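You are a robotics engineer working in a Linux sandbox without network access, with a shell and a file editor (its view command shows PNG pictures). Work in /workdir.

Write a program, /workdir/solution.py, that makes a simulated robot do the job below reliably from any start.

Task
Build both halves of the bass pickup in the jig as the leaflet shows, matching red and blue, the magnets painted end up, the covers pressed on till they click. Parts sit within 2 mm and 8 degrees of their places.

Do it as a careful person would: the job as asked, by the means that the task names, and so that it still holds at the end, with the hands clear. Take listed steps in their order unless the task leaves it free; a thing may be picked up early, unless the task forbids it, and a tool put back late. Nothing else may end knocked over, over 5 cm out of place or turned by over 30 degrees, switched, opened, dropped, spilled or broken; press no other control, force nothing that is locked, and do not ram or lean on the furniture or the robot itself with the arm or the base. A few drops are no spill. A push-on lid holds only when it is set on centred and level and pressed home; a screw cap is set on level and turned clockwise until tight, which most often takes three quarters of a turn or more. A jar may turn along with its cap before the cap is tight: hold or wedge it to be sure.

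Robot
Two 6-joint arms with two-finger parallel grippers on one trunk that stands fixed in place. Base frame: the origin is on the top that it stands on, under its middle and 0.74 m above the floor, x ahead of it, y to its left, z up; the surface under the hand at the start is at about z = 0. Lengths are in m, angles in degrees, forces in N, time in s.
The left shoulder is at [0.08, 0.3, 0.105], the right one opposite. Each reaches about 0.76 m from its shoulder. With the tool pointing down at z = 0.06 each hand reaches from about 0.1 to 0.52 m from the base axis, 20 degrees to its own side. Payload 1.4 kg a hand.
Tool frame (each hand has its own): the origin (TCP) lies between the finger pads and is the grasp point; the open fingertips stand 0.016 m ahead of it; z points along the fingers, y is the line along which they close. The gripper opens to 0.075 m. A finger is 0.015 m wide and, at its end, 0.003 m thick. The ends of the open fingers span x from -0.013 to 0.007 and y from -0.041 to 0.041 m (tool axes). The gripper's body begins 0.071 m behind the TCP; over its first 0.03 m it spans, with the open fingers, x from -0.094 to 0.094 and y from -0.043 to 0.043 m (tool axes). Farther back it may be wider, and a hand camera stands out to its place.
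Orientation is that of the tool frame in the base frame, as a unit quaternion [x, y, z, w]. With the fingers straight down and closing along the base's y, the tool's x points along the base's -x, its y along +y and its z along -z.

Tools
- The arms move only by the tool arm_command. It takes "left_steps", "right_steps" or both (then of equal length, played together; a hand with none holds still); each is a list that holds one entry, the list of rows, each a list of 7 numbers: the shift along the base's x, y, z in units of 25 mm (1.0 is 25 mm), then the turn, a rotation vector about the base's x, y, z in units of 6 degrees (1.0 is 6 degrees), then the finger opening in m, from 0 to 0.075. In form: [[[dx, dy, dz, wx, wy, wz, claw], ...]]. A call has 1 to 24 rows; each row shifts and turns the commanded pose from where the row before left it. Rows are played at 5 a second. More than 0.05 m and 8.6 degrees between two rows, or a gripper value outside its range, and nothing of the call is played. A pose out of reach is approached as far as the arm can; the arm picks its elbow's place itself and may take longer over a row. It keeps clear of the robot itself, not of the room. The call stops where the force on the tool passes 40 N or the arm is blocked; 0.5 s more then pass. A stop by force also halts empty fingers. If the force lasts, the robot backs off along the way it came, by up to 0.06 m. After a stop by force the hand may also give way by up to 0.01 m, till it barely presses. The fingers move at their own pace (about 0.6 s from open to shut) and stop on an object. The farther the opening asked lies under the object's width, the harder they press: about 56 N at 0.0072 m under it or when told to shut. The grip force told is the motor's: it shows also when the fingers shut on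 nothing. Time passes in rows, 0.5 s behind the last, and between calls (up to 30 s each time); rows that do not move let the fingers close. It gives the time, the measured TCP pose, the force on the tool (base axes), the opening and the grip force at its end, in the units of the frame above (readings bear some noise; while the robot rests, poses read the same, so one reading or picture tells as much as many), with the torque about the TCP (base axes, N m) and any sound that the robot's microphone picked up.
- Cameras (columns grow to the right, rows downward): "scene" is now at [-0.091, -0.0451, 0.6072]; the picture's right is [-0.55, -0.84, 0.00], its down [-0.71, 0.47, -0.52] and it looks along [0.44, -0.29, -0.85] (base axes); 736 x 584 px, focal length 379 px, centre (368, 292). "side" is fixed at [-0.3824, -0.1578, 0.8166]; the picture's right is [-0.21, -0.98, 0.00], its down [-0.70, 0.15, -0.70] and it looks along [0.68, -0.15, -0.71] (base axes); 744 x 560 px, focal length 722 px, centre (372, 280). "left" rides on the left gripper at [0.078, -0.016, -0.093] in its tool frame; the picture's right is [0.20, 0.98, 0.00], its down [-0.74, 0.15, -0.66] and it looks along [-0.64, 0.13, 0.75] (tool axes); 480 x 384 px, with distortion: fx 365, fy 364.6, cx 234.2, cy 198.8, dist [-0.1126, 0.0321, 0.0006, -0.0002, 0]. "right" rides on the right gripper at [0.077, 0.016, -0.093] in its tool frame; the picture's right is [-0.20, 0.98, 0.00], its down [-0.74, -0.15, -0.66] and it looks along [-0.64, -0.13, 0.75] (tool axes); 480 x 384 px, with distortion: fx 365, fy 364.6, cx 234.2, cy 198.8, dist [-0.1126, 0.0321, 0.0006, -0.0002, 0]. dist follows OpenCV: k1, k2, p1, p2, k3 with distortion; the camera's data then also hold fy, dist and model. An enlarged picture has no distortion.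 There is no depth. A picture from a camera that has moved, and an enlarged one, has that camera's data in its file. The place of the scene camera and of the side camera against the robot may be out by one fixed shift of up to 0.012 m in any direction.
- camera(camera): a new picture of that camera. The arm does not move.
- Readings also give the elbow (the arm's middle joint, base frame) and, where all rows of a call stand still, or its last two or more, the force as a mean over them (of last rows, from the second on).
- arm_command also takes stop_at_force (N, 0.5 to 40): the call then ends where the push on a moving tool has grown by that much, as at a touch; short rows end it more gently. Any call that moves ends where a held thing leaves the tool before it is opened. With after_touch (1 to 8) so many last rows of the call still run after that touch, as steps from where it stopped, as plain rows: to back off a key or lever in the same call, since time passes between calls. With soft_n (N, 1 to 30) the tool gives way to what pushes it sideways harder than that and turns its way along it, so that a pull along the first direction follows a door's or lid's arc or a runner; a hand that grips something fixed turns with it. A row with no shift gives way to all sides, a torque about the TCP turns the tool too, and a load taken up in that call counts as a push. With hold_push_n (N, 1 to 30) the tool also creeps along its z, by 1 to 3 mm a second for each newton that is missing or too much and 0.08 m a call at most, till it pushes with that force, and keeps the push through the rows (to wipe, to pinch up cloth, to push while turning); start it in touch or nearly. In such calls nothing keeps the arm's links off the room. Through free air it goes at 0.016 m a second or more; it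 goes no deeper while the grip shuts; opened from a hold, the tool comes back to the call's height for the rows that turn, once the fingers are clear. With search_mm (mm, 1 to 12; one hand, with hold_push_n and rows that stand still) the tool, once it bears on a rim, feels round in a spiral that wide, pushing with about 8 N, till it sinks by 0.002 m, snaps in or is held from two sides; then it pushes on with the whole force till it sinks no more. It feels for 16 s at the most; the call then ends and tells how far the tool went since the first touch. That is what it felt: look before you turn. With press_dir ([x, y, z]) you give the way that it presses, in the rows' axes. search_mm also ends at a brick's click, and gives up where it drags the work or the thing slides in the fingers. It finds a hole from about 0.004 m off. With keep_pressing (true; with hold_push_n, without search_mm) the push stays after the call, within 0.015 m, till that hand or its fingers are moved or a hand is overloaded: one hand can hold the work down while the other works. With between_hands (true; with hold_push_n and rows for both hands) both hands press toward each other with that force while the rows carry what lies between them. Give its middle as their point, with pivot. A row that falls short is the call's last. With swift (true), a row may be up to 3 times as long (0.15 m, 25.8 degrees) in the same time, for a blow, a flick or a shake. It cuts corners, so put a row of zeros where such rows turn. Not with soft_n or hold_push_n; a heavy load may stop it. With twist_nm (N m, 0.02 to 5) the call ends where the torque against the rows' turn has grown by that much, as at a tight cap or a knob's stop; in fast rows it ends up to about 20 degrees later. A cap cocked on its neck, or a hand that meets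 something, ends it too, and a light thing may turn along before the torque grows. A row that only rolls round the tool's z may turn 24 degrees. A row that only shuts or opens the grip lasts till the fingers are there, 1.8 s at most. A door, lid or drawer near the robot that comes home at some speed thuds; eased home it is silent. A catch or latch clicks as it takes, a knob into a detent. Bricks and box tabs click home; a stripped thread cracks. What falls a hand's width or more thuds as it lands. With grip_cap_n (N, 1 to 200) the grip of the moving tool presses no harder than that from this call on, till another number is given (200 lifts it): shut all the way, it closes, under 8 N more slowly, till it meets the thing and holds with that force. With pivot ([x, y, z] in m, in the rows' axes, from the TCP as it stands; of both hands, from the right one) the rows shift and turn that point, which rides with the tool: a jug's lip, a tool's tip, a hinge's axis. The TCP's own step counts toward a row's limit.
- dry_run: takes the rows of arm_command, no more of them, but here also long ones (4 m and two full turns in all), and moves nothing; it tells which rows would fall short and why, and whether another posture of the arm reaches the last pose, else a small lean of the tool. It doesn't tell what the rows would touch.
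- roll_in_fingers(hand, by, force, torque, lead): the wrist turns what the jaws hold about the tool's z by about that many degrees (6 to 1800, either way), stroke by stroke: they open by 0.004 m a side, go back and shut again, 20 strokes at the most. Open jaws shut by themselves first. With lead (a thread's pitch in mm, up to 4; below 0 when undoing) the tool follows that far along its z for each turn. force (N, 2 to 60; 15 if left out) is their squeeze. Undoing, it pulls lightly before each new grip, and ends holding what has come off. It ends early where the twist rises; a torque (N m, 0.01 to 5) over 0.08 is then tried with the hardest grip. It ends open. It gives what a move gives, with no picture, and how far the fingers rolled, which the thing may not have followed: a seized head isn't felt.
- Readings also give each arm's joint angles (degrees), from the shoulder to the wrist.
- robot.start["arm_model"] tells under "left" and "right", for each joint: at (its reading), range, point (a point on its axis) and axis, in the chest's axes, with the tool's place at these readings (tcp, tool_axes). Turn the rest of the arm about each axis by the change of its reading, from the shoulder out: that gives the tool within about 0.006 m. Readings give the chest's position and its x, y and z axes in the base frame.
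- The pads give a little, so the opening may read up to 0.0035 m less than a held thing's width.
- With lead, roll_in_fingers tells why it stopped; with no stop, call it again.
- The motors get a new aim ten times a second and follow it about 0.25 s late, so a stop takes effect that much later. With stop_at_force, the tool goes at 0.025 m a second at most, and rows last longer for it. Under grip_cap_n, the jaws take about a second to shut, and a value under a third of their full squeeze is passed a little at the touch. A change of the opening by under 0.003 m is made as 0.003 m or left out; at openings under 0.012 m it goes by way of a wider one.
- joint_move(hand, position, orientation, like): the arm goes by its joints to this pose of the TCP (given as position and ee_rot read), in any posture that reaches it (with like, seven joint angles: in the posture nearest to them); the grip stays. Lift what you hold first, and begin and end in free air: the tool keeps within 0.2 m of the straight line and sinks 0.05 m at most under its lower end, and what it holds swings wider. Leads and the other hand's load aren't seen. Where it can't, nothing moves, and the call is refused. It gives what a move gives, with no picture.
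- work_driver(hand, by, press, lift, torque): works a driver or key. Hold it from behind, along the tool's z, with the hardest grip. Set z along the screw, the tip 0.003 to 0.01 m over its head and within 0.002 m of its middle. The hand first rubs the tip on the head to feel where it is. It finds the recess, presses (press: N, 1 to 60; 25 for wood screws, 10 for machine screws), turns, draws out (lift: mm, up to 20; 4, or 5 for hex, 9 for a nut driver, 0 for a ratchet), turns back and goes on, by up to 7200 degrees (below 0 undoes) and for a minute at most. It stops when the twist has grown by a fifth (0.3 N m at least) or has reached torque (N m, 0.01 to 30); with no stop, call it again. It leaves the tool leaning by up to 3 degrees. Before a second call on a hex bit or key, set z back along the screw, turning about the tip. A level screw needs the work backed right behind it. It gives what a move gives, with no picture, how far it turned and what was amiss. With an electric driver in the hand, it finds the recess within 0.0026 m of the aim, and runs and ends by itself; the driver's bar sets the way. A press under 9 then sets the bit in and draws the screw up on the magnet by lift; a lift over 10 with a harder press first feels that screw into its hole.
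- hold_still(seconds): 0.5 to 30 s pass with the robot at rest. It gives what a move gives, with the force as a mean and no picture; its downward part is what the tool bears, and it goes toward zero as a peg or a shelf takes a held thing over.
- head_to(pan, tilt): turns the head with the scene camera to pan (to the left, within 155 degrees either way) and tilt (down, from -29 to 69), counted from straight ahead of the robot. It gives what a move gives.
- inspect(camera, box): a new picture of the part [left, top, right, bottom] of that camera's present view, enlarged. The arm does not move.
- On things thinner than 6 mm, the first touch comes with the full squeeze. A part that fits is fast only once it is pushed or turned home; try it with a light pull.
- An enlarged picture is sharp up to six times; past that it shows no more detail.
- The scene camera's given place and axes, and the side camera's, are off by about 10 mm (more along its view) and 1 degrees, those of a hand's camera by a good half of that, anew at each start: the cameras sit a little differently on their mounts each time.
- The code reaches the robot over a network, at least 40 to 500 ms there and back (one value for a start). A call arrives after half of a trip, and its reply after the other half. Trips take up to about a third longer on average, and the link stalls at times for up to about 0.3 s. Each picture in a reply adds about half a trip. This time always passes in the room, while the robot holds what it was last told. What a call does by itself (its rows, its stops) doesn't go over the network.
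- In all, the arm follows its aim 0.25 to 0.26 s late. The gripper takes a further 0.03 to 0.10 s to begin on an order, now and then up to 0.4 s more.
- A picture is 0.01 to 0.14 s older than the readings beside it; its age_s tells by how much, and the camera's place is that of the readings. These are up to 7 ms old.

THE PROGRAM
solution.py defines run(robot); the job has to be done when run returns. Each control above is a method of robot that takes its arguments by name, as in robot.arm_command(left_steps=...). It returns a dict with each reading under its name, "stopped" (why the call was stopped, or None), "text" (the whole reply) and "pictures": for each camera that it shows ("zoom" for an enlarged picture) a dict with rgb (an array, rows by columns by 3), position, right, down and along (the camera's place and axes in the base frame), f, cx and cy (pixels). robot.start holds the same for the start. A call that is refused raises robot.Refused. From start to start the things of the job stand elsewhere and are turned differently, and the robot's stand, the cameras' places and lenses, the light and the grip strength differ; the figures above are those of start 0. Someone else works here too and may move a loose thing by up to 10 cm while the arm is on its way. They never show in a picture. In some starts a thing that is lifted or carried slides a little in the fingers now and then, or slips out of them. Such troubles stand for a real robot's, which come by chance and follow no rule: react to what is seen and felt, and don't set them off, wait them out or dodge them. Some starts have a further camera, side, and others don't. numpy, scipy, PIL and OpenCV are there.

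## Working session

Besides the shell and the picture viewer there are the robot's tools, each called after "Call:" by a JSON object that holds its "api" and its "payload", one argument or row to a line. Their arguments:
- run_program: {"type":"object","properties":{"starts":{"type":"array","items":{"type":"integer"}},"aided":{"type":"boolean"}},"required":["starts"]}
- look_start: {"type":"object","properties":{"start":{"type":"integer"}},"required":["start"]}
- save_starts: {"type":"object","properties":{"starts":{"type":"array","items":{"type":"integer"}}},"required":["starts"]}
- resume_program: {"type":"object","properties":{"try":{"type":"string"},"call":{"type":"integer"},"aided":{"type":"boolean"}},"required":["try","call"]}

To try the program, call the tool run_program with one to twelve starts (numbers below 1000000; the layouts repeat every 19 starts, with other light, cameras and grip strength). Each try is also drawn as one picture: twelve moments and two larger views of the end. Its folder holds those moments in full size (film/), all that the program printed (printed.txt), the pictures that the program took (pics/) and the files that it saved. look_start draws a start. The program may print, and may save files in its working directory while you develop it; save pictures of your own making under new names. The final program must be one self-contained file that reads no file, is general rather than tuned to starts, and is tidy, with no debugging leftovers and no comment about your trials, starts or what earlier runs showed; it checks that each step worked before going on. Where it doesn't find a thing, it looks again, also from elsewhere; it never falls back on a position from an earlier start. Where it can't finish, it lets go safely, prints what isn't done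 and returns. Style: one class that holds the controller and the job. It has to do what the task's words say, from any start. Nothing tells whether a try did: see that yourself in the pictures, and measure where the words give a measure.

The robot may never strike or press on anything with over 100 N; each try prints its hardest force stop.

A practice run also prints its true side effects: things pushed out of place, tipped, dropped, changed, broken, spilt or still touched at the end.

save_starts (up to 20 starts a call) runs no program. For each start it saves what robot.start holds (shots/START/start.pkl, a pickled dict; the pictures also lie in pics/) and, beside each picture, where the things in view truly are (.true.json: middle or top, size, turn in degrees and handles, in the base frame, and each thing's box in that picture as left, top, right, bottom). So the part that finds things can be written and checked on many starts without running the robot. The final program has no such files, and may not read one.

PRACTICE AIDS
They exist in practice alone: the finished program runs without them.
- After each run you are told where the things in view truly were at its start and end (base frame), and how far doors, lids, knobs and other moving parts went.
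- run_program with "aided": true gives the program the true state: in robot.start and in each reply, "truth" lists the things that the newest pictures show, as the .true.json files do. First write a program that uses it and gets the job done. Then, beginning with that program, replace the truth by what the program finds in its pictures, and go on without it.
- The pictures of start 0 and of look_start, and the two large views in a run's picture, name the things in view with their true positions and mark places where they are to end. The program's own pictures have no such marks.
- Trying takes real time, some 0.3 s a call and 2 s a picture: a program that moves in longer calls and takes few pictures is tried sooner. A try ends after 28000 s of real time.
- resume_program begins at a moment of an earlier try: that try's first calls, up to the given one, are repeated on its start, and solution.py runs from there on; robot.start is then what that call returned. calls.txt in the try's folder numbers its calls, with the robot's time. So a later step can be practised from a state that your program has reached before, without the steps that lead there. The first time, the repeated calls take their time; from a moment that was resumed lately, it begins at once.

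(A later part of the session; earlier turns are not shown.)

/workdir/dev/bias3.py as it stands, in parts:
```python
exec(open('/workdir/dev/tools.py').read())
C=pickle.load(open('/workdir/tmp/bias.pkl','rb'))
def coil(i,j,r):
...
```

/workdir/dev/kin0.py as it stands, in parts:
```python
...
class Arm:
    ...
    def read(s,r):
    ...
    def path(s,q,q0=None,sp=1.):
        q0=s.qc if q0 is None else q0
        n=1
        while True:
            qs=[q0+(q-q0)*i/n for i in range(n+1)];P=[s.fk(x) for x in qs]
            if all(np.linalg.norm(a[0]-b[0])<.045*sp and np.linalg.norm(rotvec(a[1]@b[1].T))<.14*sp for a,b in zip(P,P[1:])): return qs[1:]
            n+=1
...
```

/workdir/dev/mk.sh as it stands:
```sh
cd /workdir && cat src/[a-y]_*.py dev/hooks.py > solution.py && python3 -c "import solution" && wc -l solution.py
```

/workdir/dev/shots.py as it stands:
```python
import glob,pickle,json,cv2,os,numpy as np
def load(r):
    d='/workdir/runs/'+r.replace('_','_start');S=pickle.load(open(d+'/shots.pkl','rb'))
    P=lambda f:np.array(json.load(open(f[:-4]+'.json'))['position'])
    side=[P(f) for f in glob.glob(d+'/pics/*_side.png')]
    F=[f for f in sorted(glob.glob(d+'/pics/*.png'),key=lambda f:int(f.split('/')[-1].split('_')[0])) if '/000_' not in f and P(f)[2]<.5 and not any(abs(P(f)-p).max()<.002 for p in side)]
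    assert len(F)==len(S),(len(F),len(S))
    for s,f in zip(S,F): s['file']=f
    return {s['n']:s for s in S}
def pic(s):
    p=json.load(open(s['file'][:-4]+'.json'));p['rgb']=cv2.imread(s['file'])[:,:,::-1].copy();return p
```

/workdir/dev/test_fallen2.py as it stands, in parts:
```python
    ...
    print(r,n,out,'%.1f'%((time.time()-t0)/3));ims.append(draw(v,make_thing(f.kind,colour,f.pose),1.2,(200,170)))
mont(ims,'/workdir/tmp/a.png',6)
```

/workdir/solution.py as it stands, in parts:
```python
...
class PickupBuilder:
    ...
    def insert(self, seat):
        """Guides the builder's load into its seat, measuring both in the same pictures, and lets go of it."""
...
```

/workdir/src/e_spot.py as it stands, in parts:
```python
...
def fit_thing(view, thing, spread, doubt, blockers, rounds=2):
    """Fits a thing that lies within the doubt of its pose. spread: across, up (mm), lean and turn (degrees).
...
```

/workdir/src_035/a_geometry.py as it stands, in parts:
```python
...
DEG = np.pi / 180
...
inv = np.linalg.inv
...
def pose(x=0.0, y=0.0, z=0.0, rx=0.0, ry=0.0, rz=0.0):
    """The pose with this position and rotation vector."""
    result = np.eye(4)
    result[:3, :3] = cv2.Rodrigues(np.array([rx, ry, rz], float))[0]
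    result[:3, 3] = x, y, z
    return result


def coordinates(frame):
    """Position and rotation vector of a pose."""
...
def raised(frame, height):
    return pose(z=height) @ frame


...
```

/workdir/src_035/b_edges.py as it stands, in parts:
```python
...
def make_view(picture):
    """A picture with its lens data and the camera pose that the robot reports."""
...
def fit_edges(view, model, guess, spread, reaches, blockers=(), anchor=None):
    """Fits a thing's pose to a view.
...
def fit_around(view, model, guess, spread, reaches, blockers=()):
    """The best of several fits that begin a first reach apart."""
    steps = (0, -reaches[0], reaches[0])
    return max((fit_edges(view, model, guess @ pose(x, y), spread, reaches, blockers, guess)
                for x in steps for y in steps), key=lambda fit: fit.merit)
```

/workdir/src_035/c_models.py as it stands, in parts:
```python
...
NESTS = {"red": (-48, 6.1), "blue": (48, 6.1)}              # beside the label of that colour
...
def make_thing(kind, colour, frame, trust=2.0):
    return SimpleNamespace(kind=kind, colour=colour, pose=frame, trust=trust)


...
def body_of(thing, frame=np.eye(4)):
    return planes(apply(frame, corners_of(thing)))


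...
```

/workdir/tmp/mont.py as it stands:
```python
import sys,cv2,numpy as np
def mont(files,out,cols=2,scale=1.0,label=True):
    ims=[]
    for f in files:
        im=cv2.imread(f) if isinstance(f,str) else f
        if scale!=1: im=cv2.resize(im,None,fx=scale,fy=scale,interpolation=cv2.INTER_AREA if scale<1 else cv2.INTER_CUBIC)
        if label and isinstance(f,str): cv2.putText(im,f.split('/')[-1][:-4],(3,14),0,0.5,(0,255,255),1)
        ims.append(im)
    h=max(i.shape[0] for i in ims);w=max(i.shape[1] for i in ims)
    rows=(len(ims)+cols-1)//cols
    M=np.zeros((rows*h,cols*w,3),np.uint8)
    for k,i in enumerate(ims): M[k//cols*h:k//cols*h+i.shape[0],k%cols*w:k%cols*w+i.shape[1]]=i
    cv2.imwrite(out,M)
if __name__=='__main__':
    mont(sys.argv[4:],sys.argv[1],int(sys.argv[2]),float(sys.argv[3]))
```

Call:
{"api": "run_program", "payload": {
  "starts": [1900,1901,1902,1903,1904,1905,1907,1909,1910,1911]
}}

```text
start 1900: the program ran to its end; ended at 761 s after 553 calls; force stops 0; side effects: none; picture: runs/035_start1900/film.png
truly, at the start (base frame, m): base plate middle [0.421, -0.049, 0.004], turned 35.0 degrees; red coil middle [0.226, -0.214, 0.007], turned -162.0 degrees; red magnet middle [0.162, -0.035, 0.009], turned 161.0 degrees; red magnet middle [0.101, -0.073, 0.015], turned -45.0 degrees; red magnet middle [0.192, -0.154, 0.009], turned -77.0 degrees; red magnet middle [0.231, -0.085, 0.009], turned 158.0 degrees; base plate middle [0.436, -0.515, 0.004], turned 118.0 degrees; blue coil middle [0.463, -0.119, 0.007], turned -75.0 degrees; blue magnet middle [0.481, -0.275, 0.009], turned -99.0 degrees; blue magnet middle [0.348, -0.292, 0.009], turned -130.0 degrees; blue magnet middle [0.621, -0.275,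 0.009], turned 18.0 degrees; pickup cover middle [0.298, -0.003, 0.006], turned -119.0 degrees; pickup cover middle [0.567, -0.178, 0.006], turned 9.0 degrees; magnet holder middle [0.479, -0.349, 0.006], turned -45.0 degrees; pickup leaflet middle [0.571, 0.041, 0.133], turned -44.0 degrees; magnet holder middle [0.113, -0.085, 0.006], turned -45.0 degrees
truly, at the end (base frame, m): base plate middle [0.324, -0.132, 0.022], turned -45.0 degrees; red coil middle [0.323, -0.132, 0.028], turned 135.0 degrees; red magnet middle [0.327, -0.136, 0.03], turned 120.0 degrees; red magnet middle [0.336, -0.145, 0.03], turned -90.0 degrees; red magnet middle [0.319, -0.128, 0.03], turned -120.0 degrees; red magnet middle [0.311, -0.12, 0.03], turned 117.0 degrees; base plate middle [0.392, -0.199, 0.022], turned 135.0 degrees; blue coil middle [0.391, -0.199, 0.028], turned -45.0 degrees; blue magnet middle [0.387, -0.195, 0.03], turned -148.0 degrees; blue magnet middle [0.379, -0.187, 0.03], turned -180.0 degrees; blue magnet middle [0.395, -0.203, 0.03], turned -28.0 degrees; blue magnet middle [0.403, -0.212, 0.03], turned -87.0 degrees; pickup cover middle [0.324, -0.132, 0.032], turned 135.0 degrees; pickup cover middle [0.392, -0.199, 0.032], turned -45.0 degrees; magnet holder middle [0.479, -0.349, 0.006], turned -45.0 degrees; magnet holder middle [0.113, -0.085, 0.006], turned -46.0 degrees
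Setback: the magnet is not where it was

start 1901: the program ran to its end; ended at 925 s after 597 calls; force stops 0; side effects: none; picture: runs/035_start1901/film.png
truly, at the start (base frame, m): base plate middle [0.217, 0.123, 0.004], turned -44.0 degrees; red coil middle [0.249, -0.009, 0.007], turned 46.0 degrees; red magnet middle [0.149, 0.067, 0.009], turned -138.0 degrees; red magnet middle [0.19, 0.002, 0.009], turned 83.0 degrees; red magnet middle [0.306, -0.048, 0.009], turned -127.0 degrees; red magnet middle [0.437, -0.12, 0.009], turned -111.0 degrees; base plate middle [0.351, -0.012, 0.004], turned 42.0 degrees; blue coil middle [0.723, -0.222, 0.007], turned -165.0 degrees; blue magnet middle [0.451, -0.157, 0.009], turned -50.0 degrees; blue magnet middle [0.471, -0.39, 0.015], turned -19.0 degrees; blue magnet middle [0.503, -0.401, 0.015], turned -19.0 degrees; blue magnet middle [0.601, -0.345, 0.009], turned 167.0 degrees; pickup cover middle [0.194, -0.209, 0.006], turned -98.0 degrees; pickup cover middle [0.546, -0.274, 0.006], turned 105.0 degrees; magnet holder middle [0.487, -0.396, 0.006], turned -19.0 degrees; pickup leaflet middle [0.565, 0.063, 0.133], turned -47.0 degrees
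truly, at the end (base frame, m): base plate middle [0.391, -0.199, 0.022], turned 135.0 degrees; red coil middle [0.323, -0.131, 0.028], turned -45.0 degrees; red magnet middle [0.334, -0.144, 0.03], turned 179.0 degrees; red magnet middle [0.327, -0.135, 0.03], turned 32.0 degrees; red magnet middle [0.31, -0.119, 0.03], turned -179.0 degrees; red magnet middle [0.318, -0.127, 0.03], turned 29.0 degrees; base plate middle [0.323, -0.131, 0.022], turned -45.0 degrees; blue coil middle [0.391, -0.199, 0.028], turned 135.0 degrees; blue magnet middle [0.379, -0.187, 0.03], turned -95.0 degrees; blue magnet middle [0.387, -0.195, 0.03], turned 118.0 degrees; blue magnet middle [0.394, -0.203, 0.03], turned 118.0 degrees; blue magnet middle [0.403, -0.212, 0.03], turned 122.0 degrees; pickup cover middle [0.323, -0.131, 0.032], turned 135.0 degrees; pickup cover middle [0.391, -0.199, 0.032], turned -45.0 degrees; magnet holder middle [0.487, -0.396, 0.006], turned -19.0 degrees
Setback: the right arm stopped: stopped in row 6 (right hand): the held thing left the tool; the commanded pose is now the measured one
Setback: the plate is not where it was
Setback: the magnet is not where it was

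start 1902: the program ran to its end; ended at 751 s after 535 calls; force stops 0; side effects: none; picture: runs/035_start1902/film.png
truly, at the start (base frame, m): base plate middle [0.236, -0.354, 0.004], turned 60.0 degrees; red coil middle [0.41, -0.23, 0.007], turned -46.0 degrees; red magnet middle [0.105, -0.032, 0.009], turned -127.0 degrees; red magnet middle [0.191, 0.045, 0.009], turned -122.0 degrees; red magnet middle [0.221, -0.13, 0.009], turned -176.0 degrees; red magnet middle [0.335, -0.098, 0.009], turned 123.0 degrees; base plate middle [0.363, -0.434, 0.004], turned 86.0 degrees; blue coil middle [0.523, -0.532, 0.007], turned -123.0 degrees; blue magnet middle [0.397, -0.271, 0.009], turned -13.0 degrees; blue magnet middle [0.421, -0.363, 0.015], turned -22.0 degrees; blue magnet middle [0.547, -0.423, 0.009], turned 99.0 degrees; blue magnet middle [0.597, -0.485, 0.009], turned -87.0 degrees; pickup cover middle [0.171, -0.069, 0.006], turned -3.0 degrees; pickup cover middle [0.483, -0.286, 0.006], turned 32.0 degrees; pickup leaflet middle [0.477, -0.042, 0.133], turned -45.0 degrees; magnet holder middle [0.436, -0.369, 0.006], turned -22.0 degrees
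truly, at the end (base frame, m): base plate middle [0.253, -0.202, 0.022], turned -45.0 degrees; red coil middle [0.252, -0.202, 0.028], turned -45.0 degrees; red magnet middle [0.256, -0.206, 0.03], turned -179.0 degrees; red magnet middle [0.264, -0.215, 0.03], turned -172.0 degrees; red magnet middle [0.24, -0.19, 0.03], turned 140.0 degrees; red magnet middle [0.248, -0.199, 0.03], turned -90.0 degrees; base plate middle [0.321, -0.27, 0.022], turned 135.0 degrees; blue coil middle [0.32, -0.27, 0.028], turned 135.0 degrees; blue magnet middle [0.307, -0.258, 0.03], turned -60.0 degrees; blue magnet middle [0.315, -0.266, 0.03], turned -67.0 degrees; blue magnet middle [0.324, -0.274, 0.03], turned 63.0 degrees; blue magnet middle [0.332, -0.282, 0.03], turned -128.0 degrees; pickup cover middle [0.253, -0.202, 0.032], turned -45.0 degrees; pickup cover middle [0.321, -0.27, 0.032], turned -45.0 degrees; magnet holder middle [0.437, -0.369, 0.006], turned -22.0 degrees; magnet holder middle [0.104, -0.115, 0.006], turned -45.0 degrees

start 1903: the program ran to its end; ended at 706 s after 521 calls; force stops 0; side effects: none; picture: runs/035_start1903/film.png
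truly, at the start (base frame, m): base plate middle [0.396, -0.047, 0.004], turned 120.0 degrees; red coil middle [0.151, -0.162, 0.007], turned -30.0 degrees; red magnet middle [0.283, 0.073, 0.009], turned -166.0 degrees; red magnet middle [0.154, -0.04, 0.015], turned -42.0 degrees; red magnet middle [0.231, -0.031, 0.009], turned -52.0 degrees; red magnet middle [0.321, -0.025, 0.009], turned -50.0 degrees; base plate middle [0.616, -0.362, 0.004], turned 106.0 degrees; blue coil middle [0.51, -0.195, 0.007], turned 25.0 degrees; blue magnet middle [0.447, -0.129, 0.009], turned 136.0 degrees; blue magnet middle [0.463, -0.243, 0.009], turned -10.0 degrees; blue magnet middle [0.415, -0.419, 0.009], turned 86.0 degrees; blue magnet middle [0.485, -0.287, 0.009], turned 149.0 degrees; pickup cover middle [0.249, -0.219, 0.006], turned 82.0 degrees; pickup cover middle [0.296, -0.295, 0.006], turned -22.0 degrees; magnet holder middle [0.479, -0.349, 0.006], turned -45.0 degrees; pickup leaflet middle [0.629, -0.033, 0.133], turned -53.0 degrees
truly, at the end (base frame, m): base plate middle [0.323, -0.131, 0.022], turned 135.0 degrees; red coil middle [0.323, -0.132, 0.028], turned -45.0 degrees; red magnet middle [0.335, -0.144, 0.03], turned 150.0 degrees; red magnet middle [0.327, -0.136, 0.03], turned -90.0 degrees; red magnet middle [0.318, -0.128, 0.03], turned -91.0 degrees; red magnet middle [0.311, -0.12, 0.03], turned -94.0 degrees; base plate middle [0.392, -0.199, 0.022], turned -45.0 degrees; blue coil middle [0.391, -0.199, 0.028], turned -45.0 degrees; blue magnet middle [0.379, -0.187, 0.03], turned -92.0 degrees; blue magnet middle [0.387, -0.195, 0.03], turned 118.0 degrees; blue magnet middle [0.403, -0.211, 0.03], turned 44.0 degrees; blue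 magnet middle [0.395, -0.203, 0.03], turned 107.0 degrees; pickup cover middle [0.323, -0.131, 0.032], turned -45.0 degrees; pickup cover middle [0.392, -0.199, 0.032], turned -45.0 degrees; magnet holder middle [0.479, -0.349, 0.006], turned -45.0 degrees; magnet holder middle [0.166, -0.052, 0.006], turned -42.0 degrees

start 1904: the program ran to its end; ended at 762 s after 534 calls; force stops 0; side effects: none; picture: runs/035_start1904/film.png
truly, at the start (base frame, m): base plate middle [0.626, 0.249, 0.004], turned 6.0 degrees; red coil middle [0.521, 0.173, 0.007], turned 56.0 degrees; red magnet middle [0.342, 0.339, 0.009], turned 136.0 degrees; red magnet middle [0.396, 0.236, 0.015], turned -133.0 degrees; red magnet middle [0.373, 0.212, 0.015], turned -133.0 degrees; red magnet middle [0.179, 0.285, 0.009], turned 104.0 degrees; base plate middle [0.399, 0.062, 0.004], turned -18.0 degrees; blue coil middle [0.142, 0.144, 0.007], turned -3.0 degrees; blue magnet middle [0.11, 0.086, 0.009], turned -157.0 degrees; blue magnet middle [0.232, -0.089, 0.015], turned -163.0 degrees; blue magnet middle [0.199, -0.099, 0.015], turned -163.0 degrees; blue magnet middle [-0.056, 0.057, 0.009], turned -155.0 degrees; pickup cover middle [0.331, -0.034, 0.006], turned 176.0 degrees; pickup cover middle [0.236, 0.249, 0.006], turned -7.0 degrees; magnet holder middle [0.385, 0.224, 0.006], turned -133.0 degrees; magnet holder middle [0.216, -0.094, 0.006], turned -163.0 degrees
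truly, at the end (base frame, m): base plate middle [0.225, 0.033, 0.022], turned -135.0 degrees; red coil middle [0.293, 0.101, 0.028], turned -135.0 degrees; red magnet middle [0.281, 0.09, 0.03], turned 0.0 degrees; red magnet middle [0.297, 0.105, 0.03], turned -90.0 degrees; red magnet middle [0.305, 0.114, 0.03], turned -90.0 degrees; red magnet middle [0.289, 0.098, 0.03], turned 150.0 degrees; base plate middle [0.293, 0.101, 0.022], turned 45.0 degrees; blue coil middle [0.225, 0.033, 0.028], turned -135.0 degrees; blue magnet middle [0.237, 0.046, 0.03], turned -111.0 degrees; blue magnet middle [0.229, 0.038, 0.03], turned -117.0 degrees; blue magnet middle [0.221, 0.029, 0.03], turned -120.0 degrees; blue magnet middle [0.212, 0.021, 0.03], turned -112.0 degrees; pickup cover middle [0.293, 0.101, 0.032], turned 45.0 degrees; pickup cover middle [0.225, 0.033, 0.032], turned -136.0 degrees; magnet holder middle [0.385, 0.224, 0.006], turned -134.0 degrees; magnet holder middle [0.215, -0.094, 0.006], turned -163.0 degrees

start 1905: the program ran to its end; ended at 806 s after 512 calls; force stops 0; side effects: none; picture: runs/035_start1905/film.png
truly, at the start (base frame, m): base plate middle [0.307, -0.011, 0.004], turned 131.0 degrees; red coil middle [0.273, 0.243, 0.007], turned 87.0 degrees; red magnet middle [0.431, 0.386, 0.009], turned -127.0 degrees; red magnet middle [0.509, 0.249, 0.009], turned -152.0 degrees; red magnet middle [0.463, 0.221, 0.009], turned -73.0 degrees; red magnet middle [0.255, 0.059, 0.009], turned 151.0 degrees; base plate middle [0.214, 0.176, 0.004], turned 2.0 degrees; blue coil middle [0.102, 0.114, 0.007], turned 78.0 degrees; blue magnet middle [0.26, 0.019, 0.009], turned -21.0 degrees; blue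 magnet middle [0.162, -0.05, 0.015], turned -119.0 degrees; blue magnet middle [0.146, -0.08, 0.015], turned -119.0 degrees; blue magnet middle [0.049, 0.069, 0.009], turned 54.0 degrees; pickup cover middle [0.433, 0.116, 0.006], turned -177.0 degrees; pickup cover middle [0.24, -0.129, 0.006], turned -58.0 degrees; magnet holder middle [0.45, 0.32, 0.006], turned -135.0 degrees; magnet holder middle [0.154, -0.065, 0.006], turned -119.0 degrees
truly, at the end (base frame, m): base plate middle [0.296, 0.103, 0.022], turned -135.0 degrees; red coil middle [0.363, 0.172, 0.028], turned -135.0 degrees; red magnet middle [0.351, 0.16, 0.03], turned -86.0 degrees; red magnet middle [0.359, 0.168, 0.03], turned -107.0 degrees; red magnet middle [0.375, 0.185, 0.03], turned 150.0 degrees; red magnet middle [0.367, 0.177, 0.03], turned -162.0 degrees; base plate middle [0.363, 0.171, 0.022], turned 45.0 degrees; blue coil middle [0.296, 0.104, 0.028], turned -135.0 degrees; blue magnet middle [0.308, 0.116, 0.03], turned 29.0 degrees; blue magnet middle [0.3, 0.108, 0.03], turned -73.0 degrees; blue magnet middle [0.292, 0.1, 0.03], turned 121.0 degrees; blue magnet middle [0.284, 0.091, 0.03], turned -85.0 degrees; pickup cover middle [0.363, 0.171, 0.032], turned -135.0 degrees; pickup cover middle [0.296, 0.103, 0.032], turned 45.0 degrees; magnet holder middle [0.45, 0.32, 0.006], turned -135.0 degrees; magnet holder middle [0.154, -0.065, 0.006], turned -119.0 degrees

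start 1907: the program ran to its end; ended at 946 s after 558 calls; force stops 0; side effects: none; picture: runs/035_start1907/film.png
truly, at the start (base frame, m): base plate middle [0.235, 0.176, 0.004], turned -132.0 degrees; red coil middle [0.379, -0.005, 0.007], turned 15.0 degrees; red magnet middle [0.094, 0.094, 0.009], turned -2.0 degrees; red magnet middle [0.146, -0.028, 0.015], turned -32.0 degrees; red magnet middle [0.175, -0.046, 0.015], turned -32.0 degrees; base plate middle [0.478, -0.095, 0.004], turned -19.0 degrees; blue coil middle [0.248, -0.26, 0.007], turned -140.0 degrees; blue magnet middle [0.384, -0.273, 0.009], turned 31.0 degrees; blue magnet middle [0.434, -0.354, 0.015], turned -57.0 degrees; blue magnet middle [0.627, -0.335, 0.009], turned 15.0 degrees; blue magnet middle [0.61, -0.402, 0.009], turned -133.0 degrees; pickup cover middle [0.22, -0.189, 0.006], turned -122.0 degrees; pickup cover middle [0.562, -0.19, 0.006], turned 169.0 degrees; magnet holder middle [0.443, -0.368, 0.006], turned -57.0 degrees; pickup leaflet middle [0.559, 0.079, 0.133], turned -49.0 degrees; magnet holder middle [0.16, -0.037, 0.006], turned -32.0 degrees
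truly, at the end (base frame, m): base plate middle [0.391, -0.199, 0.022], turned 135.0 degrees; red coil middle [0.323, -0.131, 0.028], turned -45.0 degrees; red magnet middle [0.335, -0.143, 0.03], turned 131.0 degrees; red magnet middle [0.327, -0.135, 0.03], turned -81.0 degrees; red magnet middle [0.319, -0.127, 0.03], turned -90.0 degrees; base plate middle [0.324, -0.131, 0.022], turned -45.0 degrees; blue coil middle [0.391, -0.199, 0.028], turned 135.0 degrees; blue magnet middle [0.379, -0.187, 0.03], turned 165.0 degrees; blue magnet middle [0.386, -0.195, 0.03], turned 78.0 degrees; blue magnet middle [0.394, -0.204, 0.03], turned -30.0 degrees; blue magnet middle [0.402, -0.212, 0.03], turned 179.0 degrees; pickup cover middle [0.324, -0.131, 0.032], turned 135.0 degrees; pickup cover middle [0.391, -0.199, 0.032], turned 135.0 degrees; magnet holder middle [0.443, -0.368, 0.006], turned -57.0 degrees
Setback: the magnet is not where it was

start 1909: the program ran to its end; ended at 1248 s after 959 calls; force stops 0; side effects: none; picture: runs/035_start1909/film.png
truly, at the start (base frame, m): base plate middle [0.343, 0.091, 0.004], turned 150.0 degrees; red coil middle [0.474, 0.229, 0.007], turned 39.0 degrees; red magnet middle [0.499, 0.319, 0.009], turned -69.0 degrees; red magnet middle [0.566, 0.345, 0.009], turned 80.0 degrees; red magnet middle [0.429, 0.373, 0.015], turned -136.0 degrees; red magnet middle [0.257, 0.387, 0.009], turned -151.0 degrees; base plate middle [0.236, 0.059, 0.004], turned -127.0 degrees; blue coil middle [0.437, 0.138, 0.007], turned -160.0 degrees; blue magnet middle [0.23, 0.239, 0.009], turned -154.0 degrees; blue magnet middle [0.239, 0.053, 0.012], turned 98.0 degrees; blue magnet middle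 [0.108, 0.188, 0.015], turned -119.0 degrees; blue magnet middle [0.05, 0.085, 0.009], turned 170.0 degrees; pickup cover middle [0.293, 0.486, 0.006], turned -147.0 degrees; pickup cover middle [0.263, -0.013, 0.006], turned -175.0 degrees; magnet holder middle [0.441, 0.385, 0.006], turned -136.0 degrees; pickup leaflet middle [0.554, 0.029, 0.133], turned -132.0 degrees
truly, at the end (base frame, m): base plate middle [0.363, 0.242, 0.022], turned -135.0 degrees; red coil middle [0.363, 0.242, 0.028], turned 45.0 degrees; red magnet middle [0.367, 0.246, 0.03], turned 149.0 degrees; red magnet middle [0.351, 0.229, 0.03], turned 124.0 degrees; red magnet middle [0.375, 0.254, 0.03], turned -90.0 degrees; red magnet middle [0.359, 0.237, 0.03], turned -106.0 degrees; base plate middle [0.295, 0.174, 0.022], turned 45.0 degrees; blue coil middle [0.295, 0.174, 0.028], turned -135.0 degrees; blue magnet middle [0.307, 0.187, 0.03], turned 150.0 degrees; blue magnet middle [0.291, 0.17, 0.03], turned 142.0 degrees; blue magnet middle [0.299, 0.178, 0.03], turned 106.0 degrees; blue magnet middle [0.283, 0.162, 0.03], turned 33.0 degrees; pickup cover middle [0.363, 0.242, 0.032], turned -135.0 degrees; pickup cover middle [0.295, 0.174, 0.032], turned -135.0 degrees; magnet holder middle [0.116, 0.203, 0.006], turned -119.0 degrees; magnet holder middle [0.441, 0.385, 0.006], turned -136.0 degrees
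Setback: the left arm stopped: stopped in row 9 (left hand): the held thing left the tool; the commanded pose is now the measured one
Setback: the coil would not go in
Setback: the left arm stopped: stopped in row 8 (left hand): the held thing left the tool; the commanded pose is now the measured one
Setback: the fingers missed the fallen magnet
Setback: there is no sure way to take the magnet

start 1910: the program ran to its end; ended at 1829 s after 1401 calls; force stops 0; side effects: none; picture: runs/035_start1910/film.png
truly, at the start (base frame, m): base plate middle [0.409, -0.072, 0.004], turned 33.0 degrees; red coil middle [0.348, -0.016, 0.007], turned -122.0 degrees; red magnet middle [0.075, -0.079, 0.009], turned 3.0 degrees; red magnet middle [0.317, 0.083, 0.009], turned -72.0 degrees; red magnet middle [0.212, -0.035, 0.015], turned -13.0 degrees; red magnet middle [0.425, -0.004, 0.009], turned 105.0 degrees; base plate middle [0.518, -0.311, 0.004], turned -54.0 degrees; blue coil middle [0.497, -0.179, 0.007], turned 20.0 degrees; blue magnet middle [0.417, -0.284, 0.009], turned 49.0 degrees; blue magnet middle [0.517, -0.3, 0.012], turned 9.0 degrees; blue magnet middle [0.525, -0.221, 0.009], turned -66.0 degrees; pickup cover middle [0.229, -0.165, 0.006], turned 71.0 degrees; pickup cover middle [0.465, -0.13, 0.006], turned 44.0 degrees; magnet holder middle [0.479, -0.349, 0.006], turned -45.0 degrees; pickup leaflet middle [0.58, 0.015, 0.133], turned -45.0 degrees; magnet holder middle [0.195, -0.031, 0.006], turned -13.0 degrees
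truly, at the end (base frame, m): base plate middle [0.323, -0.131, 0.022], turned -45.0 degrees; red coil middle [0.323, -0.132, 0.028], turned 135.0 degrees; red magnet middle [0.335, -0.144, 0.03], turned -31.0 degrees; red magnet middle [0.326, -0.135, 0.03], turned 60.0 degrees; red magnet middle [0.31, -0.119, 0.03], turned -61.0 degrees; red magnet middle [0.319, -0.128, 0.03], turned -126.0 degrees; base plate middle [0.391, -0.199, 0.022], turned -45.0 degrees; blue coil middle [0.391, -0.199, 0.028], turned -45.0 degrees; blue magnet middle [0.378, -0.188, 0.03], turned -173.0 degrees; blue magnet middle [0.395, -0.204, 0.03], turned -38.0 degrees; blue magnet middle [0.387, -0.196, 0.03], turned -111.0 degrees; blue magnet middle [0.403, -0.212, 0.03], turned -152.0 degrees; pickup cover middle [0.391, -0.199, 0.032], turned -45.0 degrees; pickup cover middle [0.323, -0.131, 0.032], turned -45.0 degrees; magnet holder middle [0.479, -0.349, 0.006], turned -45.0 degrees
Setback: the cover would not go in
Setback: the cover would not go in
Setback: the cover would not go in
Setback: the cover would not go in
Setback: the cover would not go in
Setback: the cover would not go in
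Setback: the cover would not go in

start 1911: the program ran to its end; ended at 1020 s after 607 calls; force stops 0; side effects: none; picture: runs/035_start1911/film.png
truly, at the start (base frame, m): base plate middle [0.189, 0.101, 0.004], turned -71.0 degrees; red coil middle [0.161, -0.294, 0.007], turned -119.0 degrees; red magnet middle [0.234, 0.026, 0.009], turned -69.0 degrees; red magnet middle [0.206, 0.018, 0.009], turned -145.0 degrees; red magnet middle [0.228, -0.038, 0.009], turned 117.0 degrees; red magnet middle [0.425, -0.012, 0.009], turned -143.0 degrees; base plate middle [0.456, -0.138, 0.004], turned -46.0 degrees; blue coil middle [0.469, -0.045, 0.007], turned -54.0 degrees; blue magnet middle [0.497, -0.088, 0.009], turned 128.0 degrees; blue magnet middle [0.475, -0.277, 0.009], turned 27.0 degrees; blue magnet middle [0.533, -0.332, 0.009], turned -79.0 degrees; blue magnet middle [0.61, -0.343, 0.009], turned 103.0 degrees; pickup cover middle [0.288, -0.01, 0.006], turned -42.0 degrees; pickup cover middle [0.385, -0.059, 0.006], turned 93.0 degrees; magnet holder middle [0.479, -0.349, 0.006], turned -45.0 degrees; magnet holder middle [0.175, -0.045, 0.006], turned -45.0 degrees
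truly, at the end (base frame, m): base plate middle [0.391, -0.199, 0.022], turned 135.0 degrees; red coil middle [0.323, -0.132, 0.028], turned 135.0 degrees; red magnet middle [0.327, -0.136, 0.03], turned -112.0 degrees; red magnet middle [0.335, -0.144, 0.03], turned 174.0 degrees; red magnet middle [0.311, -0.119, 0.03], turned 73.0 degrees; red magnet middle [0.319, -0.128, 0.03], turned 0.0 degrees; base plate middle [0.323, -0.131, 0.022], turned 135.0 degrees; blue coil middle [0.391, -0.2, 0.028], turned 135.0 degrees; blue magnet middle [0.387, -0.195, 0.03], turned 81.0 degrees; blue magnet middle [0.379, -0.187, 0.03], turned -20.0 degrees; blue magnet middle [0.395, -0.203, 0.03], turned -117.0 degrees; blue magnet middle [0.403, -0.212, 0.03], turned 60.0 degrees; pickup cover middle [0.391, -0.199, 0.032], turned 135.0 degrees; pickup cover middle [0.323, -0.131, 0.032], turned -45.0 degrees; magnet holder middle [0.479, -0.349, 0.006], turned -45.0 degrees
Setback: the plate is not where it was
```

```bash
cd /workdir; cat src/[a-z]_*.py | cmp - solution.py && echo same; ls runs/035_start1907/film; python3 - <<'EOF'
import glob,sys,cv2
sys.path.insert(0,'tmp');from mont import mont
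ims=[]
for d in sorted(glob.glob('runs/035_*')):
    F=sorted(glob.glob(d+'/pics/*.png'),key=lambda f:int(f.split('/')[-1].split('_')[0]))
    im=cv2.resize(cv2.imread(F[-1]),None,fx=.5,fy=.5,interpolation=cv2.INTER_AREA);cv2.putText(im,d[-4:],(3,14),0,.5,(0,255,255),1);ims.append(im)
mont(ims,'tmp/a.png',5)
EOF
```

```text
same
00_0s.png
01_41s.png
02_77s.png
03_114s.png
04_168s.png
05_238s.png
06_298s.png
07_413s.png
08_571s.png
09_707s.png
10_828s.png
11_946s.png
```

View /workdir/runs/035_start1907/film.png

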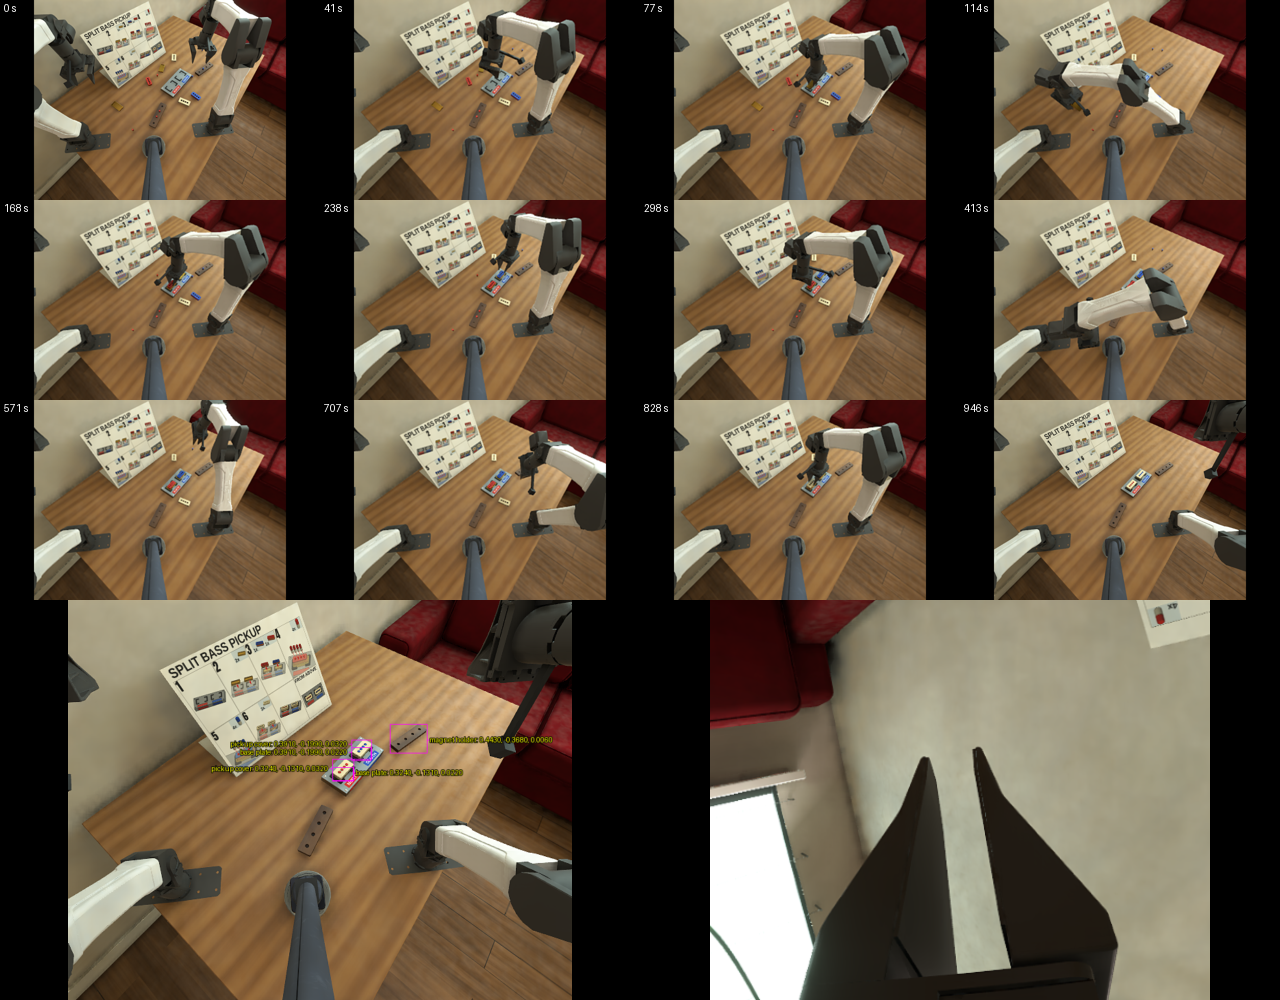

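```bash
cd /workdir && cat > dev/last.py <<'EOF'
import glob,sys,cv2
sys.path.insert(0,'/workdir/tmp');from mont import mont
# last.py scale cols run:i,j (indices into the sorted pictures; '#n' = call number)
ims=[];sc=float(sys.argv[1])
for a in sys.argv[3:]:
    r,I=a.split(':');num=lambda f:int(f.split('/')[-1].split('_')[0])
    F=sorted(glob.glob('/workdir/runs/'+r.replace('_','_start')+'/pics/*.png'),key=num)
    for i in I.split(','):
        f=min(F,key=lambda f:abs(num(f)-int(i[1:]))) if i[0]=='#' else F[int(i)]
        im=cv2.resize(cv2.imread(f),(int(480*sc),int(384*sc)),interpolation=cv2.INTER_AREA);cv2.putText(im,'%s %d'%(r,num(f)),(3,14),0,.45,(0,255,255),1);ims.append(im)
mont(ims,'/workdir/tmp/a.png',int(sys.argv[2]))
EOF
ls runs/035_start1910/pics/*.png | sed 's/.*\///;s/_zoom.png//;s/.png//' | sort -n | awk '$1+0>430' | tr '\n' ' ' | cut -c1-1800; python3 dev/last.py 0.5 5 035_1907:-14,-12,-11,-10,-1
```

```text
437 438 440 443 446 449_right 450 455 459 462 463_right 479_right 480 483 490 491 493 497 503 506 510_right 511 514 522 523 525 527 530 532 533 535 538 544 547 549 550 552 558 561 563 564 566 569 572 575 577 578 580 586 588 592 594 595 597 603 606 609 614 617 618_right 629 632_right 633 636 647 648 650 652 656 658 659 661 663 666 668 669 671 677 679 682 684 685 687 690 693 695 696 698 705 709 715 719 721 722 724 729 732 737 742 743_right 753 757_right 758 761 769 770 772 776 778 779 781 787 790 793 795 796 798 804 807 809 810 812 814 820 824 826 827 829 831 834 836 837 839 841 844 849 852 853_right 866 869_right 870 873 882 883 885 888 890 891 893 899 901 904 906 907 909 912 916 918 919 921 927 933 936 939 941 942 945 947 953 956 958 959 961 963 966 972 975 976_right 987 990_right 991 994 1000 1001 1003 1009 1013 1016 1017 1019 1023 1026 1028 1029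 1031 1034 1036 1037 1039 1042 1045 1047 1048 1050 1056 1062 1068 1071 1073 1074 1076 1080 1085 1088 1089_right 1098 1101_right 1102 1105 1111 1112 1114 1116 1119 1121 1122 1124 1126 1129 1132 1133 1135 1138 1140 1141 1143 1149 1151 1154 1156 1157 1159 1165 1168 1170 1171 1173 1176 1181 1184 1185_right 1195 1198_right 1199 1202 1208 1209 1211 1217 1224 1226 1227 1229 1232 1234 1235 1237 1240 1243 1245 1246 1248 1254 1260 1265 1269 1271 1272 1274 1277 1283 1286 1291 1293 1294 1296 1301 1304 1309 1312 1313_right 1324 1328_right 1329 1332 1339 1340 1342 1345 1348 1350 1351 1353 1358 1361 1363 1364 1366 1369 1371 1374 1376 1377 1379 1385 1388 1390 1391 1393 1399 1402 1406 1408 1423_right 1424 1427 1433 1434 1436 1442 1447 1450 1452 
```

View /workdir/tmp/a.png

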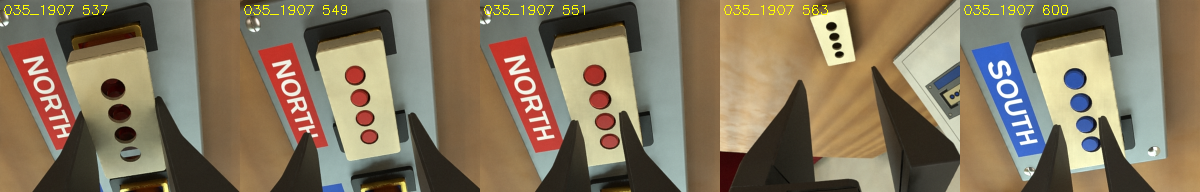

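```bash
cd /workdir && python3 dev/last.py 0.62 4 '035_1910:#523,#527,#530,#544,#558,#569,#1402,#1406'
```

```text
(no output)
```

View /workdir/tmp/a.png

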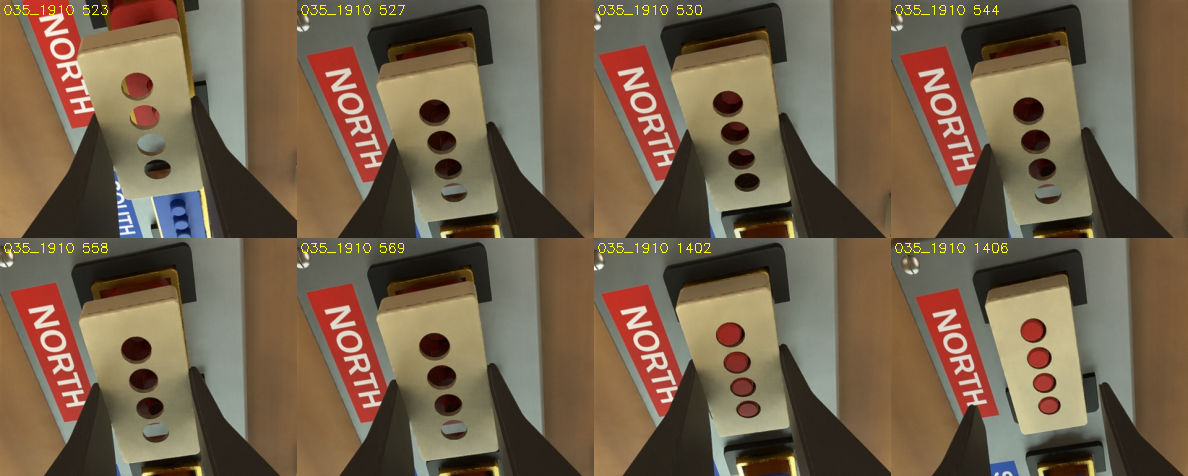

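```bash
cd /workdir && cat > dev/offline.py <<'EOF'
exec(open('/workdir/dev/tools.py').read())
d='/workdir/runs/035_start1910/pics/'
J0=pose(357,-165,rz=-45*DEG)@pose(y=-6.1);J=None
for n in [1402,1406,1408]+[525,527,530,533,535,538,544,549,550,552,558,564,566,569,572,578,580,586,588,592,595,597,603,606,609,614,617,1393,1399]:
    v=make_view(pic(dict(file=d+'%d_zoom.png'%n)))
    st=(0,-12,12) if J is None else (0,)
    f=max((fit_around(v,jig_edges,(J0 if J is None else J)@pose(x,y),[20,20,10,4,4,6],(6,4,3,2,1,.5)) for x in st for y in st),key=lambda f:f.merit);J=f.pose
    N=J@pose(*NESTS['red'],26)
    c=max((fit_thing(v,make_thing('cover',None,raised(N,z)),(4,4,3,2),3,[]) for z in(1,8,14,20)),key=lambda f:f.merit)
    f=fit_edges(v,jig_edges,J,[20,20,10,4,4,6],(2,1,.5,.5),[body_of(make_thing('cover',None,c.pose))]);N=f.pose@pose(*NESTS['red'],26)
    print(n,'%.2f %.2f'%(f.share,c.share),(coordinates(inv(N)@c.pose)*U).round(1))
EOF
python3 dev/offline.py
```

```text
1402 0.52 0.91 [-0.7 -0.7  0.9  0.5  0.1 -0. ]
1406 0.67 0.93 [-1.  -0.7  1.3  0.3  0.1  0. ]
1408 0.57 0.88 [-1.  -0.6  1.3  0.4  0.1 -0. ]
525 0.46 0.92 [-7.4  0.1 12.3 -0.8 -1.5  0.1]
527 0.47 0.91 [-7.6  0.1 12.3 -0.6 -1.4  0.1]
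530 0.51 0.93 [-1.  -0.4  8.   0.8 -0.   0.1]
533 0.44 0.92 [-6.  -1.  13.4  0.8 -1.8  0.1]
535 0.51 0.96 [-1.5 -0.4 12.4 -0.8  2.1  0.1]
538 0.50 0.91 [ 4.7 -0.6 13.3  0.  -0.4  0.3]
544 0.51 0.91 [ 4.7  0.3 13.6  0.4 -0.2  0.2]
549 0.49 0.93 [ 4.1  0.2 16.2  0.9 -0.2  0.1]
550 0.50 0.92 [-1.8  0.4 15.4  0.7  1.7 -0.5]
552 0.52 0.93 [-1.   0.1 12.1 -1.3  1.8  0. ]
558 0.50 0.91 [-6.9 -0.6 13.  -0.2 -2.3  0.5]
564 0.50 0.93 [-1.8 -1.  17.5  0.7 -0.5  0.5]
566 0.46 0.95 [ 5.2  2.5 13.2  0.6 -0.3  0.4]
569 0.51 0.95 [-0.3  0.4 12.  -0.4  1.9 -0.5]
572 0.50 0.94 [-1.   0.3 12.4 -1.3  1.8 -0.2]
578 0.47 0.93 [-2.8 -1.5 15.3  0.5  1.3  0.1]
580 0.55 0.95 [-1.2 -0.3 11.5 -0.7  1.3  0.2]
586 0.51 0.94 [-0.6  0.1 11.3 -1.2  2.3  0.1]
588 0.49 0.94 [-0.3  0.3 11.3 -0.7  2.3 -0.3]
592 0.42 0.97 [ 4.4  0.   7.4  1.   1.3 -0.4]
595 0.46 0.92 [-1.6  0.6 16.6  0.8  1.4 -0.3]
597 0.55 0.91 [ 5.  -0.2 13.2 -0.1 -0.5  0.3]
603 0.52 0.89 [ 6.3 -1.2 13.1 -0.1 -0.7  0.3]
606 0.51 0.89 [ 4.7 -0.3 13.3 -0.3 -0.6  0.3]
609 0.47 0.97 [-1.2 -0.5  7.9  0.7 -0.2  0.4]
614 0.49 0.40 [ 1.7 -0.8 25.7 -0.1  2.1  0.3]
617 0.00 0.00 [-0.  0.  1.  0. -0.  0.]
1393 0.55 0.91 [ 1.   1.3 13.2  0.5 -0.   0. ]
1399 0.52 0.93 [-7.3  1.1 13.6  0.4 -1.1  0.1]
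```

```bash
cd /workdir; cp solution.py tmp/solution_035.py; sh dev/mk.sh
```

```text
2005 solution.py
```

Call:
{"api": "run_program", "payload": {
  "starts": [1910,1909],
  "aided": true
}}

```text
start 1910: the program ran to its end; ended at 781 s after 536 calls; force stops 0; side effects: none; picture: runs/036_start1910/film.png
truly, at the start (base frame, m): base plate middle [0.409, -0.072, 0.004], turned 33.0 degrees; red coil middle [0.348, -0.016, 0.007], turned -122.0 degrees; red magnet middle [0.075, -0.079, 0.009], turned 3.0 degrees; red magnet middle [0.317, 0.083, 0.009], turned -72.0 degrees; red magnet middle [0.212, -0.035, 0.015], turned -13.0 degrees; red magnet middle [0.425, -0.004, 0.009], turned 105.0 degrees; base plate middle [0.518, -0.311, 0.004], turned -54.0 degrees; blue coil middle [0.497, -0.179, 0.007], turned 20.0 degrees; blue magnet middle [0.417, -0.284, 0.009], turned 49.0 degrees; blue magnet middle [0.517, -0.3, 0.012], turned 9.0 degrees; blue magnet middle [0.525, -0.221, 0.009], turned -66.0 degrees; pickup cover middle [0.229, -0.165, 0.006], turned 71.0 degrees; pickup cover middle [0.465, -0.13, 0.006], turned 44.0 degrees; magnet holder middle [0.479, -0.349, 0.006], turned -45.0 degrees; pickup leaflet middle [0.58, 0.015, 0.133], turned -45.0 degrees; magnet holder middle [0.195, -0.031, 0.006], turned -13.0 degrees
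truly, at the end (base frame, m): base plate middle [0.324, -0.131, 0.022], turned -45.0 degrees; red coil middle [0.323, -0.131, 0.028], turned 135.0 degrees; red magnet middle [0.335, -0.144, 0.03], turned -40.0 degrees; red magnet middle [0.327, -0.136, 0.03], turned 60.0 degrees; red magnet middle [0.311, -0.12, 0.03], turned -58.0 degrees; red magnet middle [0.319, -0.128, 0.03], turned -119.0 degrees; base plate middle [0.391, -0.199, 0.022], turned -45.0 degrees; blue coil middle [0.391, -0.199, 0.028], turned -45.0 degrees; blue magnet middle [0.379, -0.187, 0.03], turned -180.0 degrees; blue magnet middle [0.396, -0.203, 0.03], turned -37.0 degrees; blue magnet middle [0.387, -0.195, 0.03], turned -120.0 degrees; blue magnet middle [0.404, -0.211, 0.03], turned -146.0 degrees; pickup cover middle [0.324, -0.131, 0.032], turned -45.0 degrees; pickup cover middle [0.391, -0.199, 0.032], turned -45.0 degrees; magnet holder middle [0.479, -0.349, 0.006], turned -45.0 degrees

start 1909: the program ran to its end; ended at 727 s after 551 calls; force stops 0; side effects: none; picture: runs/036_start1909/film.png
truly, at the start (base frame, m): base plate middle [0.343, 0.091, 0.004], turned 150.0 degrees; red coil middle [0.474, 0.229, 0.007], turned 39.0 degrees; red magnet middle [0.499, 0.319, 0.009], turned -69.0 degrees; red magnet middle [0.566, 0.345, 0.009], turned 80.0 degrees; red magnet middle [0.429, 0.373, 0.015], turned -136.0 degrees; red magnet middle [0.257, 0.387, 0.009], turned -151.0 degrees; base plate middle [0.236, 0.059, 0.004], turned -127.0 degrees; blue coil middle [0.437, 0.138, 0.007], turned -160.0 degrees; blue magnet middle [0.23, 0.239, 0.009], turned -154.0 degrees; blue magnet middle [0.239, 0.053, 0.012], turned 98.0 degrees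; blue magnet middle [0.108, 0.188, 0.015], turned -119.0 degrees; blue magnet middle [0.05, 0.085, 0.009], turned 170.0 degrees; pickup cover middle [0.293, 0.486, 0.006], turned -147.0 degrees; pickup cover middle [0.263, -0.013, 0.006], turned -175.0 degrees; magnet holder middle [0.441, 0.385, 0.006], turned -136.0 degrees; pickup leaflet middle [0.554, 0.029, 0.133], turned -132.0 degrees
truly, at the end (base frame, m): base plate middle [0.363, 0.242, 0.022], turned -135.0 degrees; red coil middle [0.363, 0.242, 0.028], turned 45.0 degrees; red magnet middle [0.367, 0.246, 0.03], turned -30.0 degrees; red magnet middle [0.35, 0.23, 0.03], turned 124.0 degrees; red magnet middle [0.375, 0.254, 0.03], turned 90.0 degrees; red magnet middle [0.358, 0.238, 0.03], turned -117.0 degrees; base plate middle [0.295, 0.174, 0.022], turned 45.0 degrees; blue coil middle [0.295, 0.174, 0.028], turned -135.0 degrees; blue magnet middle [0.307, 0.186, 0.03], turned 67.0 degrees; blue magnet middle [0.291, 0.169, 0.03], turned 146.0 degrees; blue magnet middle [0.299, 0.178, 0.03], turned 117.0 degrees; blue magnet middle [0.282, 0.161, 0.03], turned 33.0 degrees; pickup cover middle [0.363, 0.242, 0.032], turned -135.0 degrees; pickup cover middle [0.295, 0.174, 0.032], turned -135.0 degrees; magnet holder middle [0.118, 0.203, 0.006], turned -119.0 degrees; magnet holder middle [0.442, 0.386, 0.006], turned -136.0 degrees
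```

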